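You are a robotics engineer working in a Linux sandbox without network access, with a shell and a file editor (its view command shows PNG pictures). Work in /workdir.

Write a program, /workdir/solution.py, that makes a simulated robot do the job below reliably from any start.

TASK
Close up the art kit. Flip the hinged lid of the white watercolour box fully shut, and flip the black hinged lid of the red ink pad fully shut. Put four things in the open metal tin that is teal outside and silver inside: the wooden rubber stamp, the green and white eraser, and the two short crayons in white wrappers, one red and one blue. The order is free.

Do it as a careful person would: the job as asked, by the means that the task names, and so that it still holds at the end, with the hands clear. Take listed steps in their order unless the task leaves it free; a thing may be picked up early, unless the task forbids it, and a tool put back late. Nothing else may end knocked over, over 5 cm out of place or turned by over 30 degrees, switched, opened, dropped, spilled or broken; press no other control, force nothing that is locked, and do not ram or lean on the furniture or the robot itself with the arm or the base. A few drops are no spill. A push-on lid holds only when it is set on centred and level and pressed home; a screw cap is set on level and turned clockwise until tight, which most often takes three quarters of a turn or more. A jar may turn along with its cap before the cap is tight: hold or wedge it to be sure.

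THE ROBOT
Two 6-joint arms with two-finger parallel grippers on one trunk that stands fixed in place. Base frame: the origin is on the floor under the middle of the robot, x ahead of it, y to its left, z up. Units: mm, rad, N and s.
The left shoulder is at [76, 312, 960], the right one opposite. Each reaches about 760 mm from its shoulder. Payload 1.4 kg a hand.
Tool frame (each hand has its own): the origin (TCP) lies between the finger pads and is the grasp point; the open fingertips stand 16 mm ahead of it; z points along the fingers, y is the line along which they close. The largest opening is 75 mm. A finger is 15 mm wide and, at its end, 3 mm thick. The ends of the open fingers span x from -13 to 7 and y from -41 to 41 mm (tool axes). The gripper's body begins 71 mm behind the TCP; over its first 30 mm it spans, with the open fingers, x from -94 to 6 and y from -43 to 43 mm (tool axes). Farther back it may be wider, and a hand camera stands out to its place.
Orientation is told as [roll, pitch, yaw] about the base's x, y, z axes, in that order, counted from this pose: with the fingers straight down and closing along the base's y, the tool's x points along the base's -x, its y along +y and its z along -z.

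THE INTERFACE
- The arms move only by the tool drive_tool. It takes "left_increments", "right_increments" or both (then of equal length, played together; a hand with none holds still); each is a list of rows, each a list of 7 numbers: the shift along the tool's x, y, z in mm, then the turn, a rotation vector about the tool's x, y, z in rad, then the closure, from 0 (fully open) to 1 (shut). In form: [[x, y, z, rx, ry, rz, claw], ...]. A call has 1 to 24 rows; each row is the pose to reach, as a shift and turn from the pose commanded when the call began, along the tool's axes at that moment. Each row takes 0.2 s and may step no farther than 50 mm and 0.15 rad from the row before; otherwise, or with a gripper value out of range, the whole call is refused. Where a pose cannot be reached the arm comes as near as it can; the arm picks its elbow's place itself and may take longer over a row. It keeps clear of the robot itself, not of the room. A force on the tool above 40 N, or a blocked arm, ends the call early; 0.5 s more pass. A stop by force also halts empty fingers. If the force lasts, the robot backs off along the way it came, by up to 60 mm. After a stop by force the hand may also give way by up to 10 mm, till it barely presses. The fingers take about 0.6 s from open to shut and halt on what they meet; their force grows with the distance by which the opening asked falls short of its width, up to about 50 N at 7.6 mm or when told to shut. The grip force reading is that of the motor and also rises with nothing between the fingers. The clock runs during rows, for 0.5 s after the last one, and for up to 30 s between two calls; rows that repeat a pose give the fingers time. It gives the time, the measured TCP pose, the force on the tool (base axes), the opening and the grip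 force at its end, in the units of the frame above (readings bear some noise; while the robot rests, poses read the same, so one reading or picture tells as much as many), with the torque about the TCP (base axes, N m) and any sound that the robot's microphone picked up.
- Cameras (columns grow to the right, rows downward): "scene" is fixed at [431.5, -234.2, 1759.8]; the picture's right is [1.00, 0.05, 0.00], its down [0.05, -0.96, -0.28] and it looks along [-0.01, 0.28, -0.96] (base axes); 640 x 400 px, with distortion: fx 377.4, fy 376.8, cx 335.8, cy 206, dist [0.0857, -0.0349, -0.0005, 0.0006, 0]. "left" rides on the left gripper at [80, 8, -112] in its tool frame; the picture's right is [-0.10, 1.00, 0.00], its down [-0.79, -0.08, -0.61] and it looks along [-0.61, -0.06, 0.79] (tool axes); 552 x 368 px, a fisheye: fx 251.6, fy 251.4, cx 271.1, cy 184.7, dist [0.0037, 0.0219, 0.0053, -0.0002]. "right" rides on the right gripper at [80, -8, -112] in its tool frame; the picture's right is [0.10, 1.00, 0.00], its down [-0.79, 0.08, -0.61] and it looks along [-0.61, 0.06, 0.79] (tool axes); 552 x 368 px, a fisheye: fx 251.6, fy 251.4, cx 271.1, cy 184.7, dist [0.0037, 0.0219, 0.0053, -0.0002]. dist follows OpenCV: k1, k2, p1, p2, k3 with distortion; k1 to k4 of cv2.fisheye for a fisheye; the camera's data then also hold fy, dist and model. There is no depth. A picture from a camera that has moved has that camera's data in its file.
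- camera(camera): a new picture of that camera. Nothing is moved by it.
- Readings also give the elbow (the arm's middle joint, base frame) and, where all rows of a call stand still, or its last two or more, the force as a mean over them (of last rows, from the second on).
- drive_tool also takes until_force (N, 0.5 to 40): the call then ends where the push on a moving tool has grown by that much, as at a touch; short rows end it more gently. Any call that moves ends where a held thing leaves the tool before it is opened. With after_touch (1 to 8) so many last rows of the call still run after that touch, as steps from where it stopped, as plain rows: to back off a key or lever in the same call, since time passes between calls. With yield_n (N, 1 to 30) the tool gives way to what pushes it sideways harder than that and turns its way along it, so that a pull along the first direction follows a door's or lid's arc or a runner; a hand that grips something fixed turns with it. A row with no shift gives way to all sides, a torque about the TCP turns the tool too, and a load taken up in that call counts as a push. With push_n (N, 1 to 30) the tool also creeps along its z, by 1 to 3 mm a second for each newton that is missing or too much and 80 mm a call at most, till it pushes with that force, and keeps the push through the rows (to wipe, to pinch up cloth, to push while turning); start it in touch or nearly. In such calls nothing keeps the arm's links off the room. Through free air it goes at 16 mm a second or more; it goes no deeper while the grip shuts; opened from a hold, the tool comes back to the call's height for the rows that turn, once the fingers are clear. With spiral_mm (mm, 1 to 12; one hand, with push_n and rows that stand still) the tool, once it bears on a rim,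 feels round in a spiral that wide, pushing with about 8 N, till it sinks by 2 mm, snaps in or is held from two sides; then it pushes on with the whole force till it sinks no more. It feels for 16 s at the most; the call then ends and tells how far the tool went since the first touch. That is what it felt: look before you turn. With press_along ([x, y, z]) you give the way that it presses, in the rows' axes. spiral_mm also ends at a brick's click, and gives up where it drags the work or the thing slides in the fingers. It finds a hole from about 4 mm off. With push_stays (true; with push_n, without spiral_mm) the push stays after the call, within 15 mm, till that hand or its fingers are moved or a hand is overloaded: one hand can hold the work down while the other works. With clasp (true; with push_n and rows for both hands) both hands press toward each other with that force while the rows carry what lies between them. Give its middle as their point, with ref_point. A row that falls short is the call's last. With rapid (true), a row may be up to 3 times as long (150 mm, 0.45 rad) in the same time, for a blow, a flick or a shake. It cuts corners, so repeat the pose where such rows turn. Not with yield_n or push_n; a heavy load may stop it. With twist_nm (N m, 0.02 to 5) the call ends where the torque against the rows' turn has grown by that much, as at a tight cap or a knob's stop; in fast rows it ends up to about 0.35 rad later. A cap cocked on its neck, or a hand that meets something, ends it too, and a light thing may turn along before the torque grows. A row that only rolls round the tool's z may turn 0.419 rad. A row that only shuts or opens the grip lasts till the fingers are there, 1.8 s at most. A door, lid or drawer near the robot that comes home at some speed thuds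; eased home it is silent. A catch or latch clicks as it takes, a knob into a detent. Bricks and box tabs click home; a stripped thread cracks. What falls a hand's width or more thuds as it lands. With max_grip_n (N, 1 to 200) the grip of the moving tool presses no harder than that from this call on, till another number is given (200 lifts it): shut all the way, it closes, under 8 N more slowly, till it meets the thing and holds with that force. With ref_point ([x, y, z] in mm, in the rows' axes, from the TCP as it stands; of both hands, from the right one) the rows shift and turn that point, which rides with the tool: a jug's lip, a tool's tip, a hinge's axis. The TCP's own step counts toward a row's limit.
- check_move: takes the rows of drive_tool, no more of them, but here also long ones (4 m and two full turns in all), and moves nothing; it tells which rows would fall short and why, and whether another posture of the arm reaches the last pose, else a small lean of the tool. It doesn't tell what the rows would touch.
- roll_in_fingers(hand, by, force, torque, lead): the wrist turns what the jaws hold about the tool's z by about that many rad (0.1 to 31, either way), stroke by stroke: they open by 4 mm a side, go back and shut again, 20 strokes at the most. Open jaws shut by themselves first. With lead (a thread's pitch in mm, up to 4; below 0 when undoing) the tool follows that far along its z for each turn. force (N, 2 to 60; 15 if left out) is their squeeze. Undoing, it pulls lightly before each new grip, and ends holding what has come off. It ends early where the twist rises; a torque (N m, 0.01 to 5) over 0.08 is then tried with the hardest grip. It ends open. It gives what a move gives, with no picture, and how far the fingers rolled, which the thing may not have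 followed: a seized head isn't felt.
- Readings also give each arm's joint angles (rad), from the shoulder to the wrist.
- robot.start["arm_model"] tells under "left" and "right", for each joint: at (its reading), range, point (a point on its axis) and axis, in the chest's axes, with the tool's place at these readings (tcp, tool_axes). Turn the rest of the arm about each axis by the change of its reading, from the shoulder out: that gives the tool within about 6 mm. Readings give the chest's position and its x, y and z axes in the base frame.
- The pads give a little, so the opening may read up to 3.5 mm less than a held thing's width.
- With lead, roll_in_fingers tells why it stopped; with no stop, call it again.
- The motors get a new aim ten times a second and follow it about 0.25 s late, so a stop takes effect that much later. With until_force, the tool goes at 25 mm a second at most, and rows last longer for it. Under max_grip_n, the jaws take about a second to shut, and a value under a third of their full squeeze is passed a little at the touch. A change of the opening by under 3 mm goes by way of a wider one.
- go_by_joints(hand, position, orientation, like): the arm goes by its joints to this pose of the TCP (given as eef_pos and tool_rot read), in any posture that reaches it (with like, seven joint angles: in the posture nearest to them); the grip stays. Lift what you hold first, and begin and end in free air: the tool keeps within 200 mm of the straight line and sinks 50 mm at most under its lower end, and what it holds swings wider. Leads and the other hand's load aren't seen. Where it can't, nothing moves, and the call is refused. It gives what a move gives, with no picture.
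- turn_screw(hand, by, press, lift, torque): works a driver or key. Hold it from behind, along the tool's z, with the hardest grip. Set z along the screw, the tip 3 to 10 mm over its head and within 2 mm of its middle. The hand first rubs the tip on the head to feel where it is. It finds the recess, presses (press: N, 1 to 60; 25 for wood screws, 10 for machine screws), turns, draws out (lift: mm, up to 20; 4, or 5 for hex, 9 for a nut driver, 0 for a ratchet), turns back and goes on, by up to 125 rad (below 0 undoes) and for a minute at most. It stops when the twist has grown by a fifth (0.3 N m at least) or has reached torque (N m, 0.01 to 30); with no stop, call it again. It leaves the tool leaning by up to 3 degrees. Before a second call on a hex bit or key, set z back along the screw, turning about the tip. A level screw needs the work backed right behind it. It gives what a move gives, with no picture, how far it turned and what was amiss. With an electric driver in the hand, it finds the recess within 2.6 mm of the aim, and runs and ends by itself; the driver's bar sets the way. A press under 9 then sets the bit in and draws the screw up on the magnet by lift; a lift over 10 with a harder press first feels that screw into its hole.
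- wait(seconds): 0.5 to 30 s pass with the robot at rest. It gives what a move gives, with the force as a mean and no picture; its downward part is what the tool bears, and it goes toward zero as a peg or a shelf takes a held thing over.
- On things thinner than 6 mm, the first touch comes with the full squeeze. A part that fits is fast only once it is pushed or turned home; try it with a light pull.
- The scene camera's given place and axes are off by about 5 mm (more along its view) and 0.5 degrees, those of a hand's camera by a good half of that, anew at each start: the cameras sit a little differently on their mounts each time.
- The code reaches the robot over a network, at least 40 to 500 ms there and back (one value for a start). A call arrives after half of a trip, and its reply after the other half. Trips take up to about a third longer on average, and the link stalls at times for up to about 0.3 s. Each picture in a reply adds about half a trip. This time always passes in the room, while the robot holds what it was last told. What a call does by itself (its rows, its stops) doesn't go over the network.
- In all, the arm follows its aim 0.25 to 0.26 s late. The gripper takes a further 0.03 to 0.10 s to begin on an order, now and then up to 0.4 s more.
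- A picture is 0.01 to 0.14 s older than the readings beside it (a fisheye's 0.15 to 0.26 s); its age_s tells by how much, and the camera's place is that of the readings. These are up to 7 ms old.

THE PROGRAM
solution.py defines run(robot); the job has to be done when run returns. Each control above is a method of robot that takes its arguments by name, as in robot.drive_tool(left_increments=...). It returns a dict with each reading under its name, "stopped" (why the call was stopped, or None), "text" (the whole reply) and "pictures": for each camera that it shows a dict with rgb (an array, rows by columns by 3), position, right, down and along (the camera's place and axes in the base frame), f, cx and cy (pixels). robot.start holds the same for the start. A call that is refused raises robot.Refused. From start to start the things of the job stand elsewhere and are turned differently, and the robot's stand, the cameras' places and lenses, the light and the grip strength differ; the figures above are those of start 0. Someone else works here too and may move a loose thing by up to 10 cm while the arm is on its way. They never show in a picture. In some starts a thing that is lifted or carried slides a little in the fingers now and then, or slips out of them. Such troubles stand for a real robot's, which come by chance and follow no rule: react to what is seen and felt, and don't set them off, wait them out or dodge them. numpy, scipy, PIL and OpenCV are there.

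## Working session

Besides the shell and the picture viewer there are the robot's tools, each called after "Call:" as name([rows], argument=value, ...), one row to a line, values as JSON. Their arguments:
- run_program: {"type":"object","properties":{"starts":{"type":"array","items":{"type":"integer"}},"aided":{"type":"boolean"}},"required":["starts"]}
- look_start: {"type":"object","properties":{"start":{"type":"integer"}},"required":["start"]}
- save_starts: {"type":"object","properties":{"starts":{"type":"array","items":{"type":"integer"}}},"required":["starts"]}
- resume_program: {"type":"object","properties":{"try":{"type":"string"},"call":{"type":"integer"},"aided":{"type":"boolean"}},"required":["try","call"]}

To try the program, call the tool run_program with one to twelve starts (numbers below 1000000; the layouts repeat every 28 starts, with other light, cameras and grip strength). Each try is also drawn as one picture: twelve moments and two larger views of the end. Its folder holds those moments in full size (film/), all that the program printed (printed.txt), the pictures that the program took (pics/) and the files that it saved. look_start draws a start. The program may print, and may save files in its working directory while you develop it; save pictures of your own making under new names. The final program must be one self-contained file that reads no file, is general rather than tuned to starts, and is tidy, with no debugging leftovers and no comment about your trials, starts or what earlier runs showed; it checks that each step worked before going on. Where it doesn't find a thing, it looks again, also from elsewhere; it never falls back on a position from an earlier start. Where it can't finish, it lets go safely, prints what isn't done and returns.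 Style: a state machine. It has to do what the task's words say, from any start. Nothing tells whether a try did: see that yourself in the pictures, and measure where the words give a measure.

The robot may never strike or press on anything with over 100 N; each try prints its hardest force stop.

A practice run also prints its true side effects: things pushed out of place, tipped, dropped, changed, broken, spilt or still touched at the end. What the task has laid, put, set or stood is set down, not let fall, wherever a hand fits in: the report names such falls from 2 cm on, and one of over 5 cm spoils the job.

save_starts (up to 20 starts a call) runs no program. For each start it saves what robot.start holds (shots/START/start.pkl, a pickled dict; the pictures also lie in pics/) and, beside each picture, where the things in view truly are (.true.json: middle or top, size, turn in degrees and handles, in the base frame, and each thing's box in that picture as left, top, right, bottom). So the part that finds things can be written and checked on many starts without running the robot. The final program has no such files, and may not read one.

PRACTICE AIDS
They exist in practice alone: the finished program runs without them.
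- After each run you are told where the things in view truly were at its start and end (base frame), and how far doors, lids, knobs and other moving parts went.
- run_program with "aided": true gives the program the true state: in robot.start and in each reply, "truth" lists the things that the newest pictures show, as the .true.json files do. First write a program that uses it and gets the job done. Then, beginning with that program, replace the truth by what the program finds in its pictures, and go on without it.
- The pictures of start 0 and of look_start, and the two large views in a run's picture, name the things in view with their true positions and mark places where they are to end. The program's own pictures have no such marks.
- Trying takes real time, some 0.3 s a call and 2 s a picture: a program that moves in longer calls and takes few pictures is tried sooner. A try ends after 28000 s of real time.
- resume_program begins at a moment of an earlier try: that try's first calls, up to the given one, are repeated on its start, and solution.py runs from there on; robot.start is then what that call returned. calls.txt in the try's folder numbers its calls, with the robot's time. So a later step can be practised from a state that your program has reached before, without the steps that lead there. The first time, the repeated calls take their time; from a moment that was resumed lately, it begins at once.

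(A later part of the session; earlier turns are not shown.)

Call:
run_program(starts=[2028,2029,2030,2031,2032,2033,2034,2035,2036,2037])

```text
start 2028: the program ran to its end; ended at 249 s after 133 calls; force stops 0; side effects: none; picture: runs/041_start2028/film.png
truly, at the start (base frame, mm): paint box lid middle [579.0, 220.0, 792.0], turned to 95.0 degrees (shut 0.0, open 180.0); ink pad lid middle [580.0, -308.0, 793.0], turned to 100.1 degrees (shut 0.0, open 180.0); rubber stamp middle [413.0, 109.0, 784.0], turned 67.0 degrees; tin top [520.0, -50.0, 754.0], turned -90.0 degrees; eraser middle [456.0, -218.0, 756.0], turned -106.0 degrees; crayon middle [461.0, 379.0, 754.0], turned -104.0 degrees; crayon middle [419.0, -372.0, 754.0], turned 99.0 degrees; pencil tin middle [520.0, -50.0, 778.0], turned -90.0 degrees; ink pad middle [580.0, -356.0, 756.0], turned 0.0 degrees; box of watercolours middle [536.0, 220.0, 756.0], turned -90.0 degrees; tangerine pencil middle [676.0, -346.0, 754.0], turned -88.0 degrees; mulberry pencil middle [666.0, -22.0, 754.0], turned -91.0 degrees; magenta pencil middle [702.0, -338.0, 754.0], turned -91.0 degrees; fuchsia pencil middle [686.0, -6.0, 754.0], turned -89.0 degrees
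truly, at the end (base frame, mm): paint box lid middle [536.0, 220.0, 764.0], turned to -0.0 degrees (shut 0.0, open 180.0); ink pad lid middle [581.0, -358.0, 764.0], turned to -0.0 degrees (shut 0.0, open 180.0); rubber stamp middle [477.0, 8.0, 788.0], turned 89.0 degrees; tin top [520.0, -50.0, 754.0], turned -90.0 degrees; eraser middle [545.0, -61.0, 760.0], turned -158.0 degrees; crayon middle [489.0, -81.0, 758.0], turned 135.0 degrees; crayon middle [473.0, -117.0, 758.0], turned -47.0 degrees
truly, parts that move: paint box lid turns from 0 (shut) to 180 (open) degrees: 95 at the start, -0 to 95 on the way, -0 at the end; ink pad lid turns from 0 (shut) to 180 (open) degrees: 100.1 at the start, -0 to 100.1 on the way, -0 at the end; swatch book cover turns from 0 (shut) to 185 (open) degrees: -0 at the start, -0 to -0 on the way, -0 at the end
Both lids are shut and all four things are in the tin.

start 2029: the program ran to its end; ended at 274 s after 129 calls; force stops 0; side effects: none; picture: runs/041_start2029/film.png
truly, at the start (base frame, mm): paint box lid middle [579.0, 270.0, 792.0], turned to 95.0 degrees (shut 0.0, open 180.0); ink pad lid middle [580.0, -258.0, 793.0], turned to 100.1 degrees (shut 0.0, open 180.0); rubber stamp middle [473.0, 151.0, 784.0], turned 157.0 degrees; tin top [467.0, -13.0, 754.0], turned -83.0 degrees; eraser middle [475.0, -310.0, 756.0], turned 144.0 degrees; crayon middle [417.0, 322.0, 754.0], turned 39.0 degrees; crayon middle [514.0, -221.0, 754.0], turned 165.0 degrees; pencil tin middle [467.0, -13.0, 778.0], turned -83.0 degrees; box of watercolours middle [536.0, 270.0, 756.0], turned -90.0 degrees; ink pad middle [580.0, -306.0, 756.0], turned 0.0 degrees
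truly, at the end (base frame, mm): paint box lid middle [536.0, 270.0, 764.0], turned to -0.0 degrees (shut 0.0, open 180.0); ink pad lid middle [582.0, -308.0, 764.0], turned to -0.0 degrees (shut 0.0, open 180.0); rubber stamp middle [415.0, 41.0, 788.0], turned -150.0 degrees; tin top [467.0, -13.0, 754.0], turned -83.0 degrees; eraser middle [503.0, -68.0, 760.0], turned -128.0 degrees; crayon middle [422.0, -32.0, 758.0], turned -38.0 degrees; crayon middle [474.0, -12.0, 758.0], turned -173.0 degrees
truly, parts that move: paint box lid turns from 0 (shut) to 180 (open) degrees: 95 at the start, -0 to 95 on the way, -0 at the end; ink pad lid turns from 0 (shut) to 180 (open) degrees: 100.1 at the start, -0 to 100.1 on the way, -0 at the end; swatch book cover turns from 0 (shut) to 185 (open) degrees: -0 at the start, -0 to -0 on the way, -0 at the end
Both lids are shut and all four things are in the tin.

start 2030: the program ran to its end; ended at 309 s after 163 calls; force stops 0; side effects: none; picture: runs/041_start2030/film.png
truly, at the start (base frame, mm): paint box lid middle [579.0, 270.0, 792.0], turned to 95.0 degrees (shut 0.0, open 180.0); ink pad lid middle [580.0, -258.0, 793.0], turned to 100.1 degrees (shut 0.0, open 180.0); rubber stamp middle [401.0, 296.0, 784.0], turned 159.0 degrees; tin top [487.0, 26.0, 754.0], turned -63.0 degrees; eraser middle [463.0, -165.0, 756.0], turned -16.0 degrees; crayon middle [438.0, 437.0, 754.0], turned -127.0 degrees; crayon middle [465.0, -288.0, 754.0], turned 36.0 degrees; pencil tin middle [487.0, 26.0, 778.0], turned -63.0 degrees; box of watercolours middle [536.0, 270.0, 756.0], turned -90.0 degrees; ink pad middle [580.0, -306.0, 756.0], turned 0.0 degrees; mulberry pencil middle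 [666.0, 28.0, 754.0], turned -91.0 degrees; fuchsia pencil middle [686.0, 44.0, 754.0], turned -89.0 degrees
truly, at the end (base frame, mm): paint box lid middle [536.0, 270.0, 764.0], turned to -0.0 degrees (shut 0.0, open 180.0); ink pad lid middle [581.0, -308.0, 764.0], turned to -0.0 degrees (shut 0.0, open 180.0); rubber stamp middle [421.0, 60.0, 788.0], turned 119.0 degrees; tin top [487.0, 25.0, 754.0], turned -63.0 degrees; eraser middle [458.0, -22.0, 760.0], turned 26.0 degrees; crayon middle [480.0, 90.0, 758.0], turned -177.0 degrees; crayon middle [524.0, -23.0, 758.0], turned 26.0 degrees
truly, parts that move: paint box lid turns from 0 (shut) to 180 (open) degrees: 95 at the start, -0 to 95 on the way, -0 at the end; ink pad lid turns from 0 (shut) to 180 (open) degrees: 100.1 at the start, -0 to 100.1 on the way, -0 at the end; swatch book cover turns from 0 (shut) to 185 (open) degrees: -0 at the start, -0 to -0 on the way, -0 at the end
eraser: stopped in row 6 (right hand): the held thing left the tool; the commanded pose is now the measured one
eraser: stopped in row 3 (right hand): the held thing left the tool; the commanded pose is now the measured one
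Both lids are shut and all four things are in the tin.

start 2031: the program ran to its end; ended at 269 s after 131 calls; force stops 0; side effects: none; picture: runs/041_start2031/film.png
truly, at the start (base frame, mm): paint box lid middle [629.0, 270.0, 792.0], turned to 95.0 degrees (shut 0.0, open 180.0); ink pad lid middle [630.0, -258.0, 793.0], turned to 100.1 degrees (shut 0.0, open 180.0); rubber stamp middle [454.0, 230.0, 784.0], turned 122.0 degrees; tin top [570.0, 0.0, 754.0], turned -90.0 degrees; eraser middle [487.0, -298.0, 756.0], turned 14.0 degrees; crayon middle [535.0, 446.0, 754.0], turned 91.0 degrees; crayon middle [448.0, -112.0, 754.0], turned 97.0 degrees; pencil tin middle [570.0, 0.0, 778.0], turned -90.0 degrees; ink pad middle [630.0, -306.0, 756.0], turned 0.0 degrees; box of watercolours middle [586.0, 270.0, 756.0], turned -90.0 degrees
truly, at the end (base frame, mm): paint box lid middle [587.0, 270.0, 764.0], turned to -0.0 degrees (shut 0.0, open 180.0); ink pad lid middle [633.0, -311.0, 764.0], turned to -0.0 degrees (shut 0.0, open 180.0); rubber stamp middle [527.0, 59.0, 788.0], turned 91.0 degrees; tin top [570.0, 0.0, 754.0], turned -90.0 degrees; eraser middle [524.0, -61.0, 760.0], turned -23.0 degrees; crayon middle [541.0, -18.0, 758.0], turned -45.0 degrees; crayon middle [618.0, -36.0, 758.0], turned 89.0 degrees
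truly, parts that move: paint box lid turns from 0 (shut) to 180 (open) degrees: 95 at the start, -0 to 95 on the way, -0 at the end; ink pad lid turns from 0 (shut) to 180 (open) degrees: 100.1 at the start, -0 to 100.1 on the way, -0 at the end; swatch book cover turns from 0 (shut) to 185 (open) degrees: -0 at the start, -0 to -0 on the way, -0 at the end
Both lids are shut and all four things are in the tin.

start 2032: the program ran to its end; ended at 246 s after 138 calls; force stops 0; side effects: none; picture: runs/041_start2032/film.png
truly, at the start (base frame, mm): paint box lid middle [529.0, 270.0, 792.0], turned to 95.0 degrees (shut 0.0, open 180.0); ink pad lid middle [530.0, -258.0, 793.0], turned to 100.1 degrees (shut 0.0, open 180.0); rubber stamp middle [346.0, 208.0, 784.0], turned -87.0 degrees; tin top [470.0, 0.0, 754.0], turned -90.0 degrees; eraser middle [538.0, -190.0, 756.0], turned 74.0 degrees; crayon middle [345.0, 409.0, 754.0], turned 70.0 degrees; crayon middle [347.0, -132.0, 754.0], turned 83.0 degrees; pencil tin middle [470.0, 0.0, 778.0], turned -90.0 degrees; ink pad middle [530.0, -306.0, 756.0], turned 0.0 degrees; box of watercolours middle [486.0, 270.0, 756.0], turned -90.0 degrees; mulberry pencil middle [616.0, 28.0, 754.0], turned -91.0 degrees; tangerine pencil middle [626.0, -296.0, 754.0], turned -88.0 degrees; magenta pencil middle [652.0, -288.0, 754.0], turned -91.0 degrees; fuchsia pencil middle [637.0, 44.0, 754.0], turned -89.0 degrees
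truly, at the end (base frame, mm): paint box lid middle [488.0, 270.0, 764.0], turned to -0.0 degrees (shut 0.0, open 180.0); ink pad lid middle [531.0, -309.0, 764.0], turned to -0.0 degrees (shut 0.0, open 180.0); rubber stamp middle [430.0, 62.0, 788.0], turned -89.0 degrees; tin top [468.0, 3.0, 754.0], turned -90.0 degrees; eraser middle [504.0, -58.0, 760.0], turned 44.0 degrees; crayon middle [421.0, -29.0, 758.0], turned -46.0 degrees; crayon middle [485.0, 1.0, 758.0], turned 45.0 degrees; ink pad middle [531.0, -309.0, 756.0], turned 1.0 degrees
truly, parts that move: paint box lid turns from 0 (shut) to 180 (open) degrees: 95 at the start, -0 to 95 on the way, -0 at the end; ink pad lid turns from 0 (shut) to 180 (open) degrees: 100.1 at the start, -0 to 100.1 on the way, -0 at the end; swatch book cover turns from 0 (shut) to 185 (open) degrees: -0 at the start, -0 to -0 on the way, -0 at the end
Both lids are shut and all four things are in the tin.

start 2033: the program ran to its end; ended at 320 s after 133 calls; force stops 0; side effects: none; picture: runs/041_start2033/film.png
truly, at the start (base frame, mm): paint box lid middle [579.0, 270.0, 792.0], turned to 95.0 degrees (shut 0.0, open 180.0); ink pad lid middle [580.0, -258.0, 793.0], turned to 100.1 degrees (shut 0.0, open 180.0); rubber stamp middle [417.0, 204.0, 784.0], turned -43.0 degrees; tin top [520.0, 0.0, 754.0], turned -90.0 degrees; eraser middle [400.0, -207.0, 756.0], turned 57.0 degrees; crayon middle [408.0, 454.0, 754.0], turned -61.0 degrees; crayon middle [384.0, -66.0, 754.0], turned -81.0 degrees; pencil tin middle [520.0, 0.0, 778.0], turned -90.0 degrees; ink pad middle [580.0, -306.0, 756.0], turned 0.0 degrees; box of watercolours middle [536.0, 270.0, 756.0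], turned -90.0 degrees; mulberry pencil middle [666.0, 28.0, 754.0], turned -91.0 degrees
truly, at the end (base frame, mm): paint box lid middle [538.0, 270.0, 764.0], turned to -0.0 degrees (shut 0.0, open 180.0); ink pad lid middle [582.0, -312.0, 764.0], turned to -0.0 degrees (shut 0.0, open 180.0); rubber stamp middle [476.0, 57.0, 788.0], turned -67.0 degrees; tin top [520.0, 0.0, 754.0], turned -90.0 degrees; eraser middle [517.0, -3.0, 760.0], turned -21.0 degrees; crayon middle [487.0, -36.0, 758.0], turned -45.0 degrees; crayon middle [585.0, -53.0, 758.0], turned -90.0 degrees
truly, parts that move: paint box lid turns from 0 (shut) to 180 (open) degrees: 95 at the start, -0 to 95 on the way, -0 at the end; ink pad lid turns from 0 (shut) to 180 (open) degrees: 100.1 at the start, -0 to 100.1 on the way, -0 at the end; swatch book cover turns from 0 (shut) to 185 (open) degrees: -0 at the start, -0 to -0 on the way, -0 at the end
Both lids are shut and all four things are in the tin.

start 2034: the program ran to its end; ended at 281 s after 145 calls; force stops 0; side effects: none; picture: runs/041_start2034/film.png
truly, at the start (base frame, mm): paint box lid middle [579.0, 320.0, 792.0], turned to 95.0 degrees (shut 0.0, open 180.0); ink pad lid middle [580.0, -208.0, 793.0], turned to 100.1 degrees (shut 0.0, open 180.0); rubber stamp middle [406.0, 233.0, 784.0], turned 164.0 degrees; tin top [499.0, 76.0, 754.0], turned 4.0 degrees; eraser middle [523.0, -153.0, 756.0], turned -36.0 degrees; crayon middle [446.0, 328.0, 754.0], turned 138.0 degrees; crayon middle [398.0, -130.0, 754.0], turned -51.0 degrees; pencil tin middle [499.0, 76.0, 778.0], turned 4.0 degrees; ink pad middle [580.0, -256.0, 756.0], turned 0.0 degrees; box of watercolours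 middle [536.0, 320.0, 756.0], turned -90.0 degrees; mulberry pencil middle [666.0, 78.0, 754.0], turned -91.0 degrees; tangerine pencil middle [676.0, -246.0, 754.0], turned -88.0 degrees
truly, at the end (base frame, mm): paint box lid middle [538.0, 320.0, 764.0], turned to -0.0 degrees (shut 0.0, open 180.0); ink pad lid middle [582.0, -258.0, 764.0], turned to -0.0 degrees (shut 0.0, open 180.0); rubber stamp middle [437.0, 116.0, 788.0], turned 116.0 degrees; tin top [500.0, 75.0, 754.0], turned 4.0 degrees; eraser middle [500.0, 61.0, 760.0], turned 49.0 degrees; crayon middle [437.0, 45.0, 758.0], turned 139.0 degrees; crayon middle [534.0, 34.0, 758.0], turned 26.0 degrees
truly, parts that move: paint box lid turns from 0 (shut) to 180 (open) degrees: 95 at the start, -0 to 95 on the way, -0 at the end; ink pad lid turns from 0 (shut) to 180 (open) degrees: 100.1 at the start, -0 to 100.1 on the way, -0 at the end; swatch book cover turns from 0 (shut) to 185 (open) degrees: -0 at the start, -0 to -0 on the way, -0 at the end
eraser: the fingers shut to 0 mm
Both lids are shut and all four things are in the tin.

start 2035: the program ran to its end; ended at 260 s after 129 calls; force stops 0; side effects: none; picture: runs/041_start2035/film.png
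truly, at the start (base frame, mm): paint box lid middle [579.0, 220.0, 792.0], turned to 95.0 degrees (shut 0.0, open 180.0); ink pad lid middle [580.0, -308.0, 793.0], turned to 100.1 degrees (shut 0.0, open 180.0); rubber stamp middle [413.0, 203.0, 784.0], turned -169.0 degrees; tin top [514.0, -41.0, 754.0], turned 168.0 degrees; eraser middle [588.0, -242.0, 756.0], turned 34.0 degrees; crayon middle [464.0, 319.0, 754.0], turned 78.0 degrees; crayon middle [456.0, -382.0, 754.0], turned -131.0 degrees; pencil tin middle [514.0, -41.0, 778.0], turned 168.0 degrees; ink pad middle [580.0, -356.0, 756.0], turned 0.0 degrees; box of watercolours middle [536.0, 220.0, 756.0], turned -90.0 degrees; tangerine pencil middle [676.0, -346.0, 754.0], turned -88.0 degrees; mulberry pencil middle [666.0, -22.0, 754.0], turned -91.0 degrees; magenta pencil middle [702.0, -338.0, 754.0], turned -91.0 degrees; fuchsia pencil middle [686.0, -6.0, 754.0], turned -89.0 degrees
truly, at the end (base frame, mm): paint box lid middle [537.0, 220.0, 764.0], turned to -0.0 degrees (shut 0.0, open 180.0); ink pad lid middle [582.0, -360.0, 764.0], turned to -0.0 degrees (shut 0.0, open 180.0); rubber stamp middle [465.0, 14.0, 788.0], turned 168.0 degrees; tin top [514.0, -41.0, 754.0], turned 168.0 degrees; eraser middle [506.0, -68.0, 760.0], turned 32.0 degrees; crayon middle [450.0, -54.0, 758.0], turned -81.0 degrees; crayon middle [544.0, -93.0, 758.0], turned -148.0 degrees
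truly, parts that move: paint box lid turns from 0 (shut) to 180 (open) degrees: 95 at the start, -0 to 95 on the way, -0 at the end; ink pad lid turns from 0 (shut) to 180 (open) degrees: 100.1 at the start, -0 to 100.1 on the way, -0 at the end; swatch book cover turns from 0 (shut) to 185 (open) degrees: -0 at the start, -0 to -0 on the way, -0 at the end
Both lids are shut and all four things are in the tin.

start 2036: the program ran to its end; ended at 323 s after 142 calls; force stops 0; side effects: none; picture: runs/041_start2036/film.png
truly, at the start (base frame, mm): paint box lid middle [629.0, 270.0, 792.0], turned to 95.0 degrees (shut 0.0, open 180.0); ink pad lid middle [630.0, -258.0, 793.0], turned to 100.1 degrees (shut 0.0, open 180.0); rubber stamp middle [512.0, 185.0, 784.0], turned -123.0 degrees; tin top [521.0, -33.0, 754.0], turned 1.0 degrees; eraser middle [532.0, -191.0, 756.0], turned 27.0 degrees; crayon middle [469.0, 414.0, 754.0], turned 177.0 degrees; crayon middle [456.0, -330.0, 754.0], turned -163.0 degrees; pencil tin middle [521.0, -33.0, 778.0], turned 1.0 degrees; ink pad middle [630.0, -306.0, 756.0], turned 0.0 degrees; box of watercolours middle [586.0, 270.0, 756.0], turned -90.0 degrees; tangerine pencil middle [726.0, -296.0, 754.0], turned -88.0 degrees
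truly, at the end (base frame, mm): paint box lid middle [587.0, 270.0, 764.0], turned to -0.0 degrees (shut 0.0, open 180.0); ink pad lid middle [632.0, -309.0, 764.0], turned to -0.0 degrees (shut 0.0, open 180.0); rubber stamp middle [462.0, 8.0, 788.0], turned -155.0 degrees; tin top [521.0, -33.0, 754.0], turned 1.0 degrees; eraser middle [507.0, -34.0, 760.0], turned 45.0 degrees; crayon middle [471.0, -77.0, 758.0], turned 137.0 degrees; crayon middle [549.0, -65.0, 758.0], turned -156.0 degrees
truly, parts that move: paint box lid turns from 0 (shut) to 180 (open) degrees: 95 at the start, -0 to 95 on the way, -0 at the end; ink pad lid turns from 0 (shut) to 180 (open) degrees: 100.1 at the start, -0 to 100.1 on the way, -0 at the end; swatch book cover turns from 0 (shut) to 185 (open) degrees: -0 at the start, -0 to -0 on the way, -0 at the end
eraser: the fingers shut to 0 mm
Both lids are shut and all four things are in the tin.

start 2037: the program ran to its end; ended at 287 s after 138 calls; force stops 0; side effects: none; picture: runs/041_start2037/film.png
truly, at the start (base frame, mm): paint box lid middle [579.0, 220.0, 792.0], turned to 95.0 degrees (shut 0.0, open 180.0); ink pad lid middle [580.0, -308.0, 793.0], turned to 100.1 degrees (shut 0.0, open 180.0); rubber stamp middle [450.0, 241.0, 784.0], turned 42.0 degrees; tin top [501.0, -23.0, 754.0], turned -4.0 degrees; eraser middle [545.0, -168.0, 756.0], turned 178.0 degrees; crayon middle [417.0, 377.0, 754.0], turned 93.0 degrees; crayon middle [498.0, -267.0, 754.0], turned 78.0 degrees; pencil tin middle [501.0, -23.0, 778.0], turned -4.0 degrees; ink pad middle [580.0, -356.0, 756.0], turned 0.0 degrees; box of watercolours middle [536.0, 220.0, 756.0], turned -90.0 degrees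; mulberry pencil middle [666.0, -22.0, 754.0], turned -91.0 degrees; tangerine pencil middle [676.0, -346.0, 754.0], turned -88.0 degrees; fuchsia pencil middle [686.0, -6.0, 754.0], turned -89.0 degrees; magenta pencil middle [702.0, -338.0, 754.0], turned -91.0 degrees; carmine pencil middle [707.0, -20.0, 754.0], turned -92.0 degrees
truly, at the end (base frame, mm): paint box lid middle [536.0, 220.0, 764.0], turned to -0.0 degrees (shut 0.0, open 180.0); ink pad lid middle [581.0, -359.0, 764.0], turned to -0.0 degrees (shut 0.0, open 180.0); rubber stamp middle [445.0, 25.0, 788.0], turned -4.0 degrees; tin top [501.0, -23.0, 754.0], turned -4.0 degrees; eraser middle [486.0, -22.0, 760.0], turned -142.0 degrees; crayon middle [436.0, -52.0, 758.0], turned -49.0 degrees; crayon middle [525.0, -70.0, 758.0], turned 40.0 degrees
truly, parts that move: paint box lid turns from 0 (shut) to 180 (open) degrees: 95 at the start, -0 to 95 on the way, -0 at the end; ink pad lid turns from 0 (shut) to 180 (open) degrees: 100.1 at the start, -0 to 100.1 on the way, -0 at the end; swatch book cover turns from 0 (shut) to 185 (open) degrees: -0 at the start, -0 to -0 on the way, -0 at the end
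eraser: the fingers shut to 0 mm
Both lids are shut and all four things are in the tin.
```

View /workdir/runs/041_start2030/film.png

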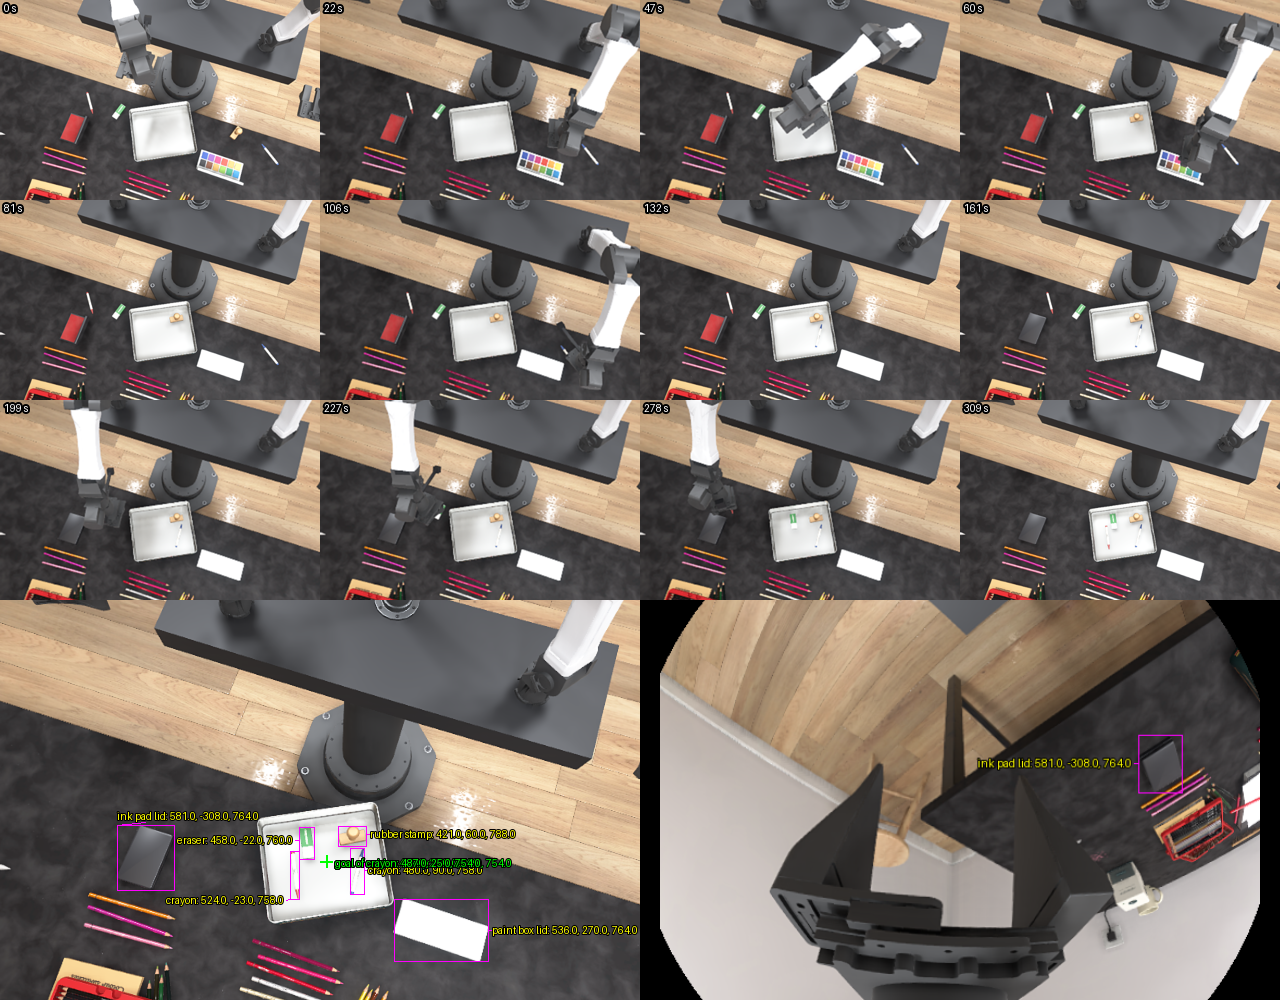

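```bash
cd /workdir; cat dev/eg.py; python3 dev/eg.py runs/041_start2034 runs/041_start2036 runs/041_start2037; ls runs/041_start2030/pics | grep png | tr '\n' ' '
```

```text
# eg.py runs... : scene pictures before and after a grip that shut on nothing, and the last hand look
import sys,glob,os,json,cv2,numpy as np
rows=[]
for run in sys.argv[1:]:
    P=sorted(glob.glob(f'runs/{run}/pics/*.png'))[3:];cam=[p[:-4].split('_')[-1] for p in P];num=[int(os.path.basename(p)[:3]) for p in P]
    S=[i for i,c in enumerate(cam) if c=='scene']
    for a,b in zip(S,S[1:]):
        if b-a>=3 and num[b-1]-num[b-2]<=4 and num[b]-num[b-1]>5:
            A,B=cv2.imread(P[a]),cv2.imread(P[b]);d=cv2.blur(np.abs(A.astype(float)-B).mean(2),(7,7))
            ys,xs=np.nonzero(d>0.55*d.max());u=int(np.clip(np.median(xs),100,540));v=int(np.clip(np.median(ys),66,334))
            cut=lambda I:cv2.resize(I[v-66:v+66,u-100:u+100],(330,220))
            r=np.hstack([cut(A),cv2.resize(cv2.imread(P[b-1]),(330,220)),cut(B)]);cv2.putText(r,run[-4:],(4,16),0,.6,(0,255,0),2);rows.append(r)
cv2.imwrite('dev/m1.png',np.vstack(rows));print(len(rows))
000_left.png 000_right.png 000_scene.png 004_scene.png 007_left.png 009_left.png 018_left.png 031_left.png 035_scene.png 038_left.png 050_left.png 052_scene.png 054_left.png 057_left.png 061_left.png 063_left.png 074_left.png 085_left.png 088_scene.png 090_right.png 101_right.png 105_scene.png 107_right.png 110_right.png 122_scene.png 124_right.png 126_right.png 139_scene.png 141_right.png 143_right.png 154_right.png 165_right.png 168_scene.png 171_right.png 173_right.png 182_right.png 192_right.png 195_scene.png Traceback (most recent call last):
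  File "/workdir/dev/eg.py", line 13, in <module>
    cv2.imwrite('dev/m1.png',np.vstack(rows));print(len(rows))
                             ~~~~~~~~~^^^^^^
    return _nx.concatenate(arrs, 0, dtype=dtype, casting=casting)
           ~~~~~~~~~~~~~~~^^^^^^^^^^^^^^^^^^^^^^^^^^^^^^^^^^^^^^^
ValueError: need at least one array to concatenate
```

```bash
cd /workdir; python3 dev/eg.py 041_start2030 041_start2034 041_start2036 041_start2037; sed -n 80,125p runs/041_start2030/calls.txt | tr '\n' ';'
```

```text
5
80 155.4 s camera;81 157.9 s drive_tool;82 161.3 s drive_tool;83 161.4 s camera;84 166.8 s drive_tool;85 167.0 s camera;86 170.1 s drive_tool;87 170.3 s camera;88 172.3 s drive_tool;89 173.8 s drive_tool;90 175.5 s drive_tool;91 176.8 s drive_tool;92 179.3 s drive_tool;93 181.0 s drive_tool;94 183.1 s drive_tool;95 184.1 s drive_tool;96 187.5 s drive_tool;97 188.4 s go_by_joints;98 188.6 s camera;99 193.9 s drive_tool;100 194.0 s camera;101 197.2 s drive_tool;102 197.4 s camera;103 199.5 s drive_tool;104 200.9 s drive_tool;105 202.5 s drive_tool;106 203.8 s drive_tool;107 206.3 s drive_tool;108 208.0 s drive_tool;109 209.1 s drive_tool;110 210.6 s drive_tool;111 214.1 s drive_tool;112 215.2 s go_by_joints;113 215.4 s camera;114 221.0 s drive_tool;115 221.2 s camera;116 224.6 s drive_tool;117 224.8 s camera;118 227.0 s drive_tool;119 228.5 s drive_tool;120 230.2 s drive_tool;121 231.5 s drive_tool;122 234.0 s drive_tool;123 235.7 s drive_tool;124 237.6 s drive_tool;125 240.2 s drive_tool;
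```

View /workdir/dev/m1.png

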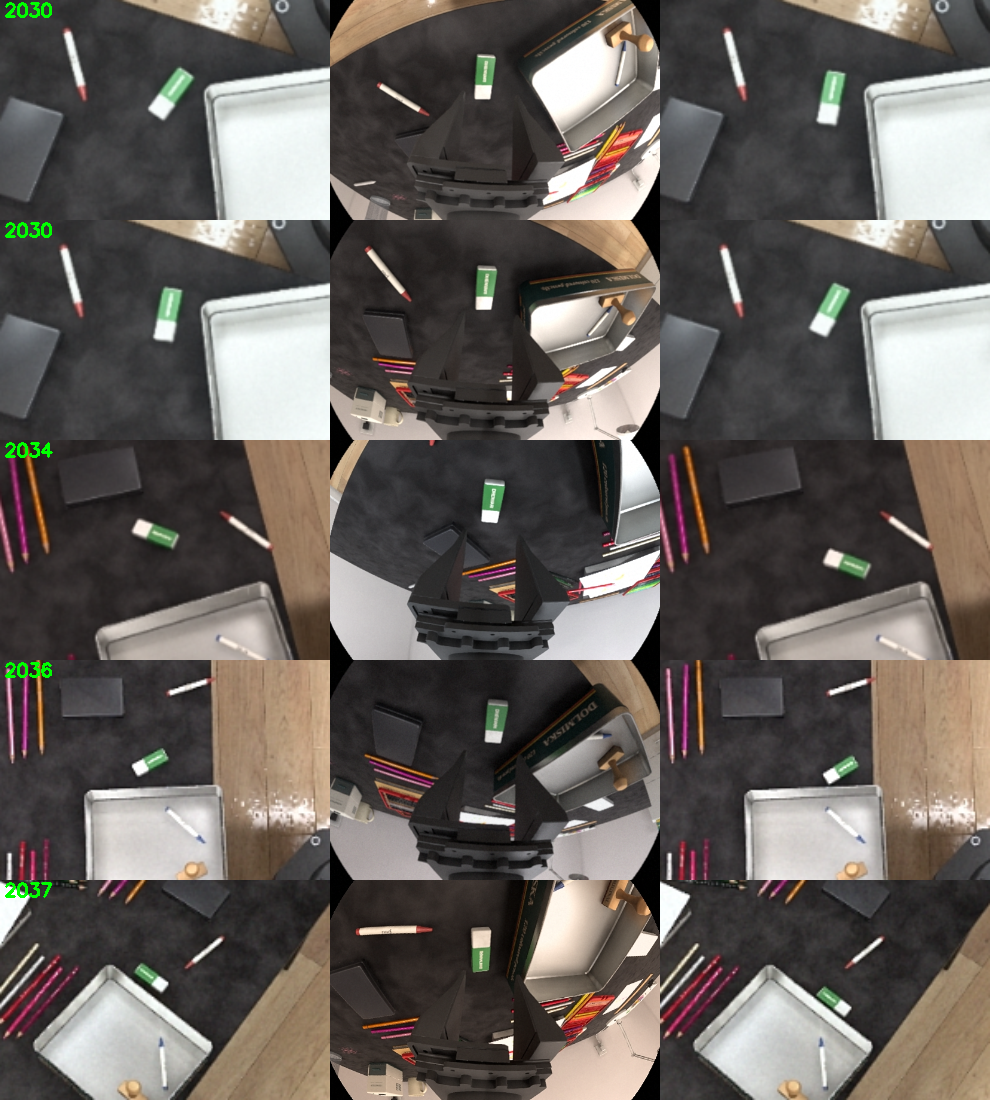

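```bash
cd /workdir; cmp solution.py runs/041_start2037/solution.py && echo "identical to the tried file"; wc -l solution.py; grep -nE "open\(|pickle|truth|imread|imwrite|np\.load|np\.save" solution.py; grep -n "print(" solution.py; grep -nE "^(import|from) " solution.py; python3 -c "import solution; print(solution.run)"
```

```text
identical to the tried file
1345 solution.py
412:        if shape.printed is not None and self.shows_print(fit) is (not shape.printed):
416:    def shows_print(self, thing):
994:                print(f"{self.name}: {setback}")
1340:        print("Not done: " + "; ".join(faults) if faults else "Both lids are shut and all four things are in the tin.")
7:from contextlib import suppress
8:from dataclasses import dataclass
9:from functools import lru_cache
10:from itertools import product
12:import cv2
13:import numpy as np
14:from scipy.spatial.transform import Rotation
<function run at 0x7f47635be2a0>
```

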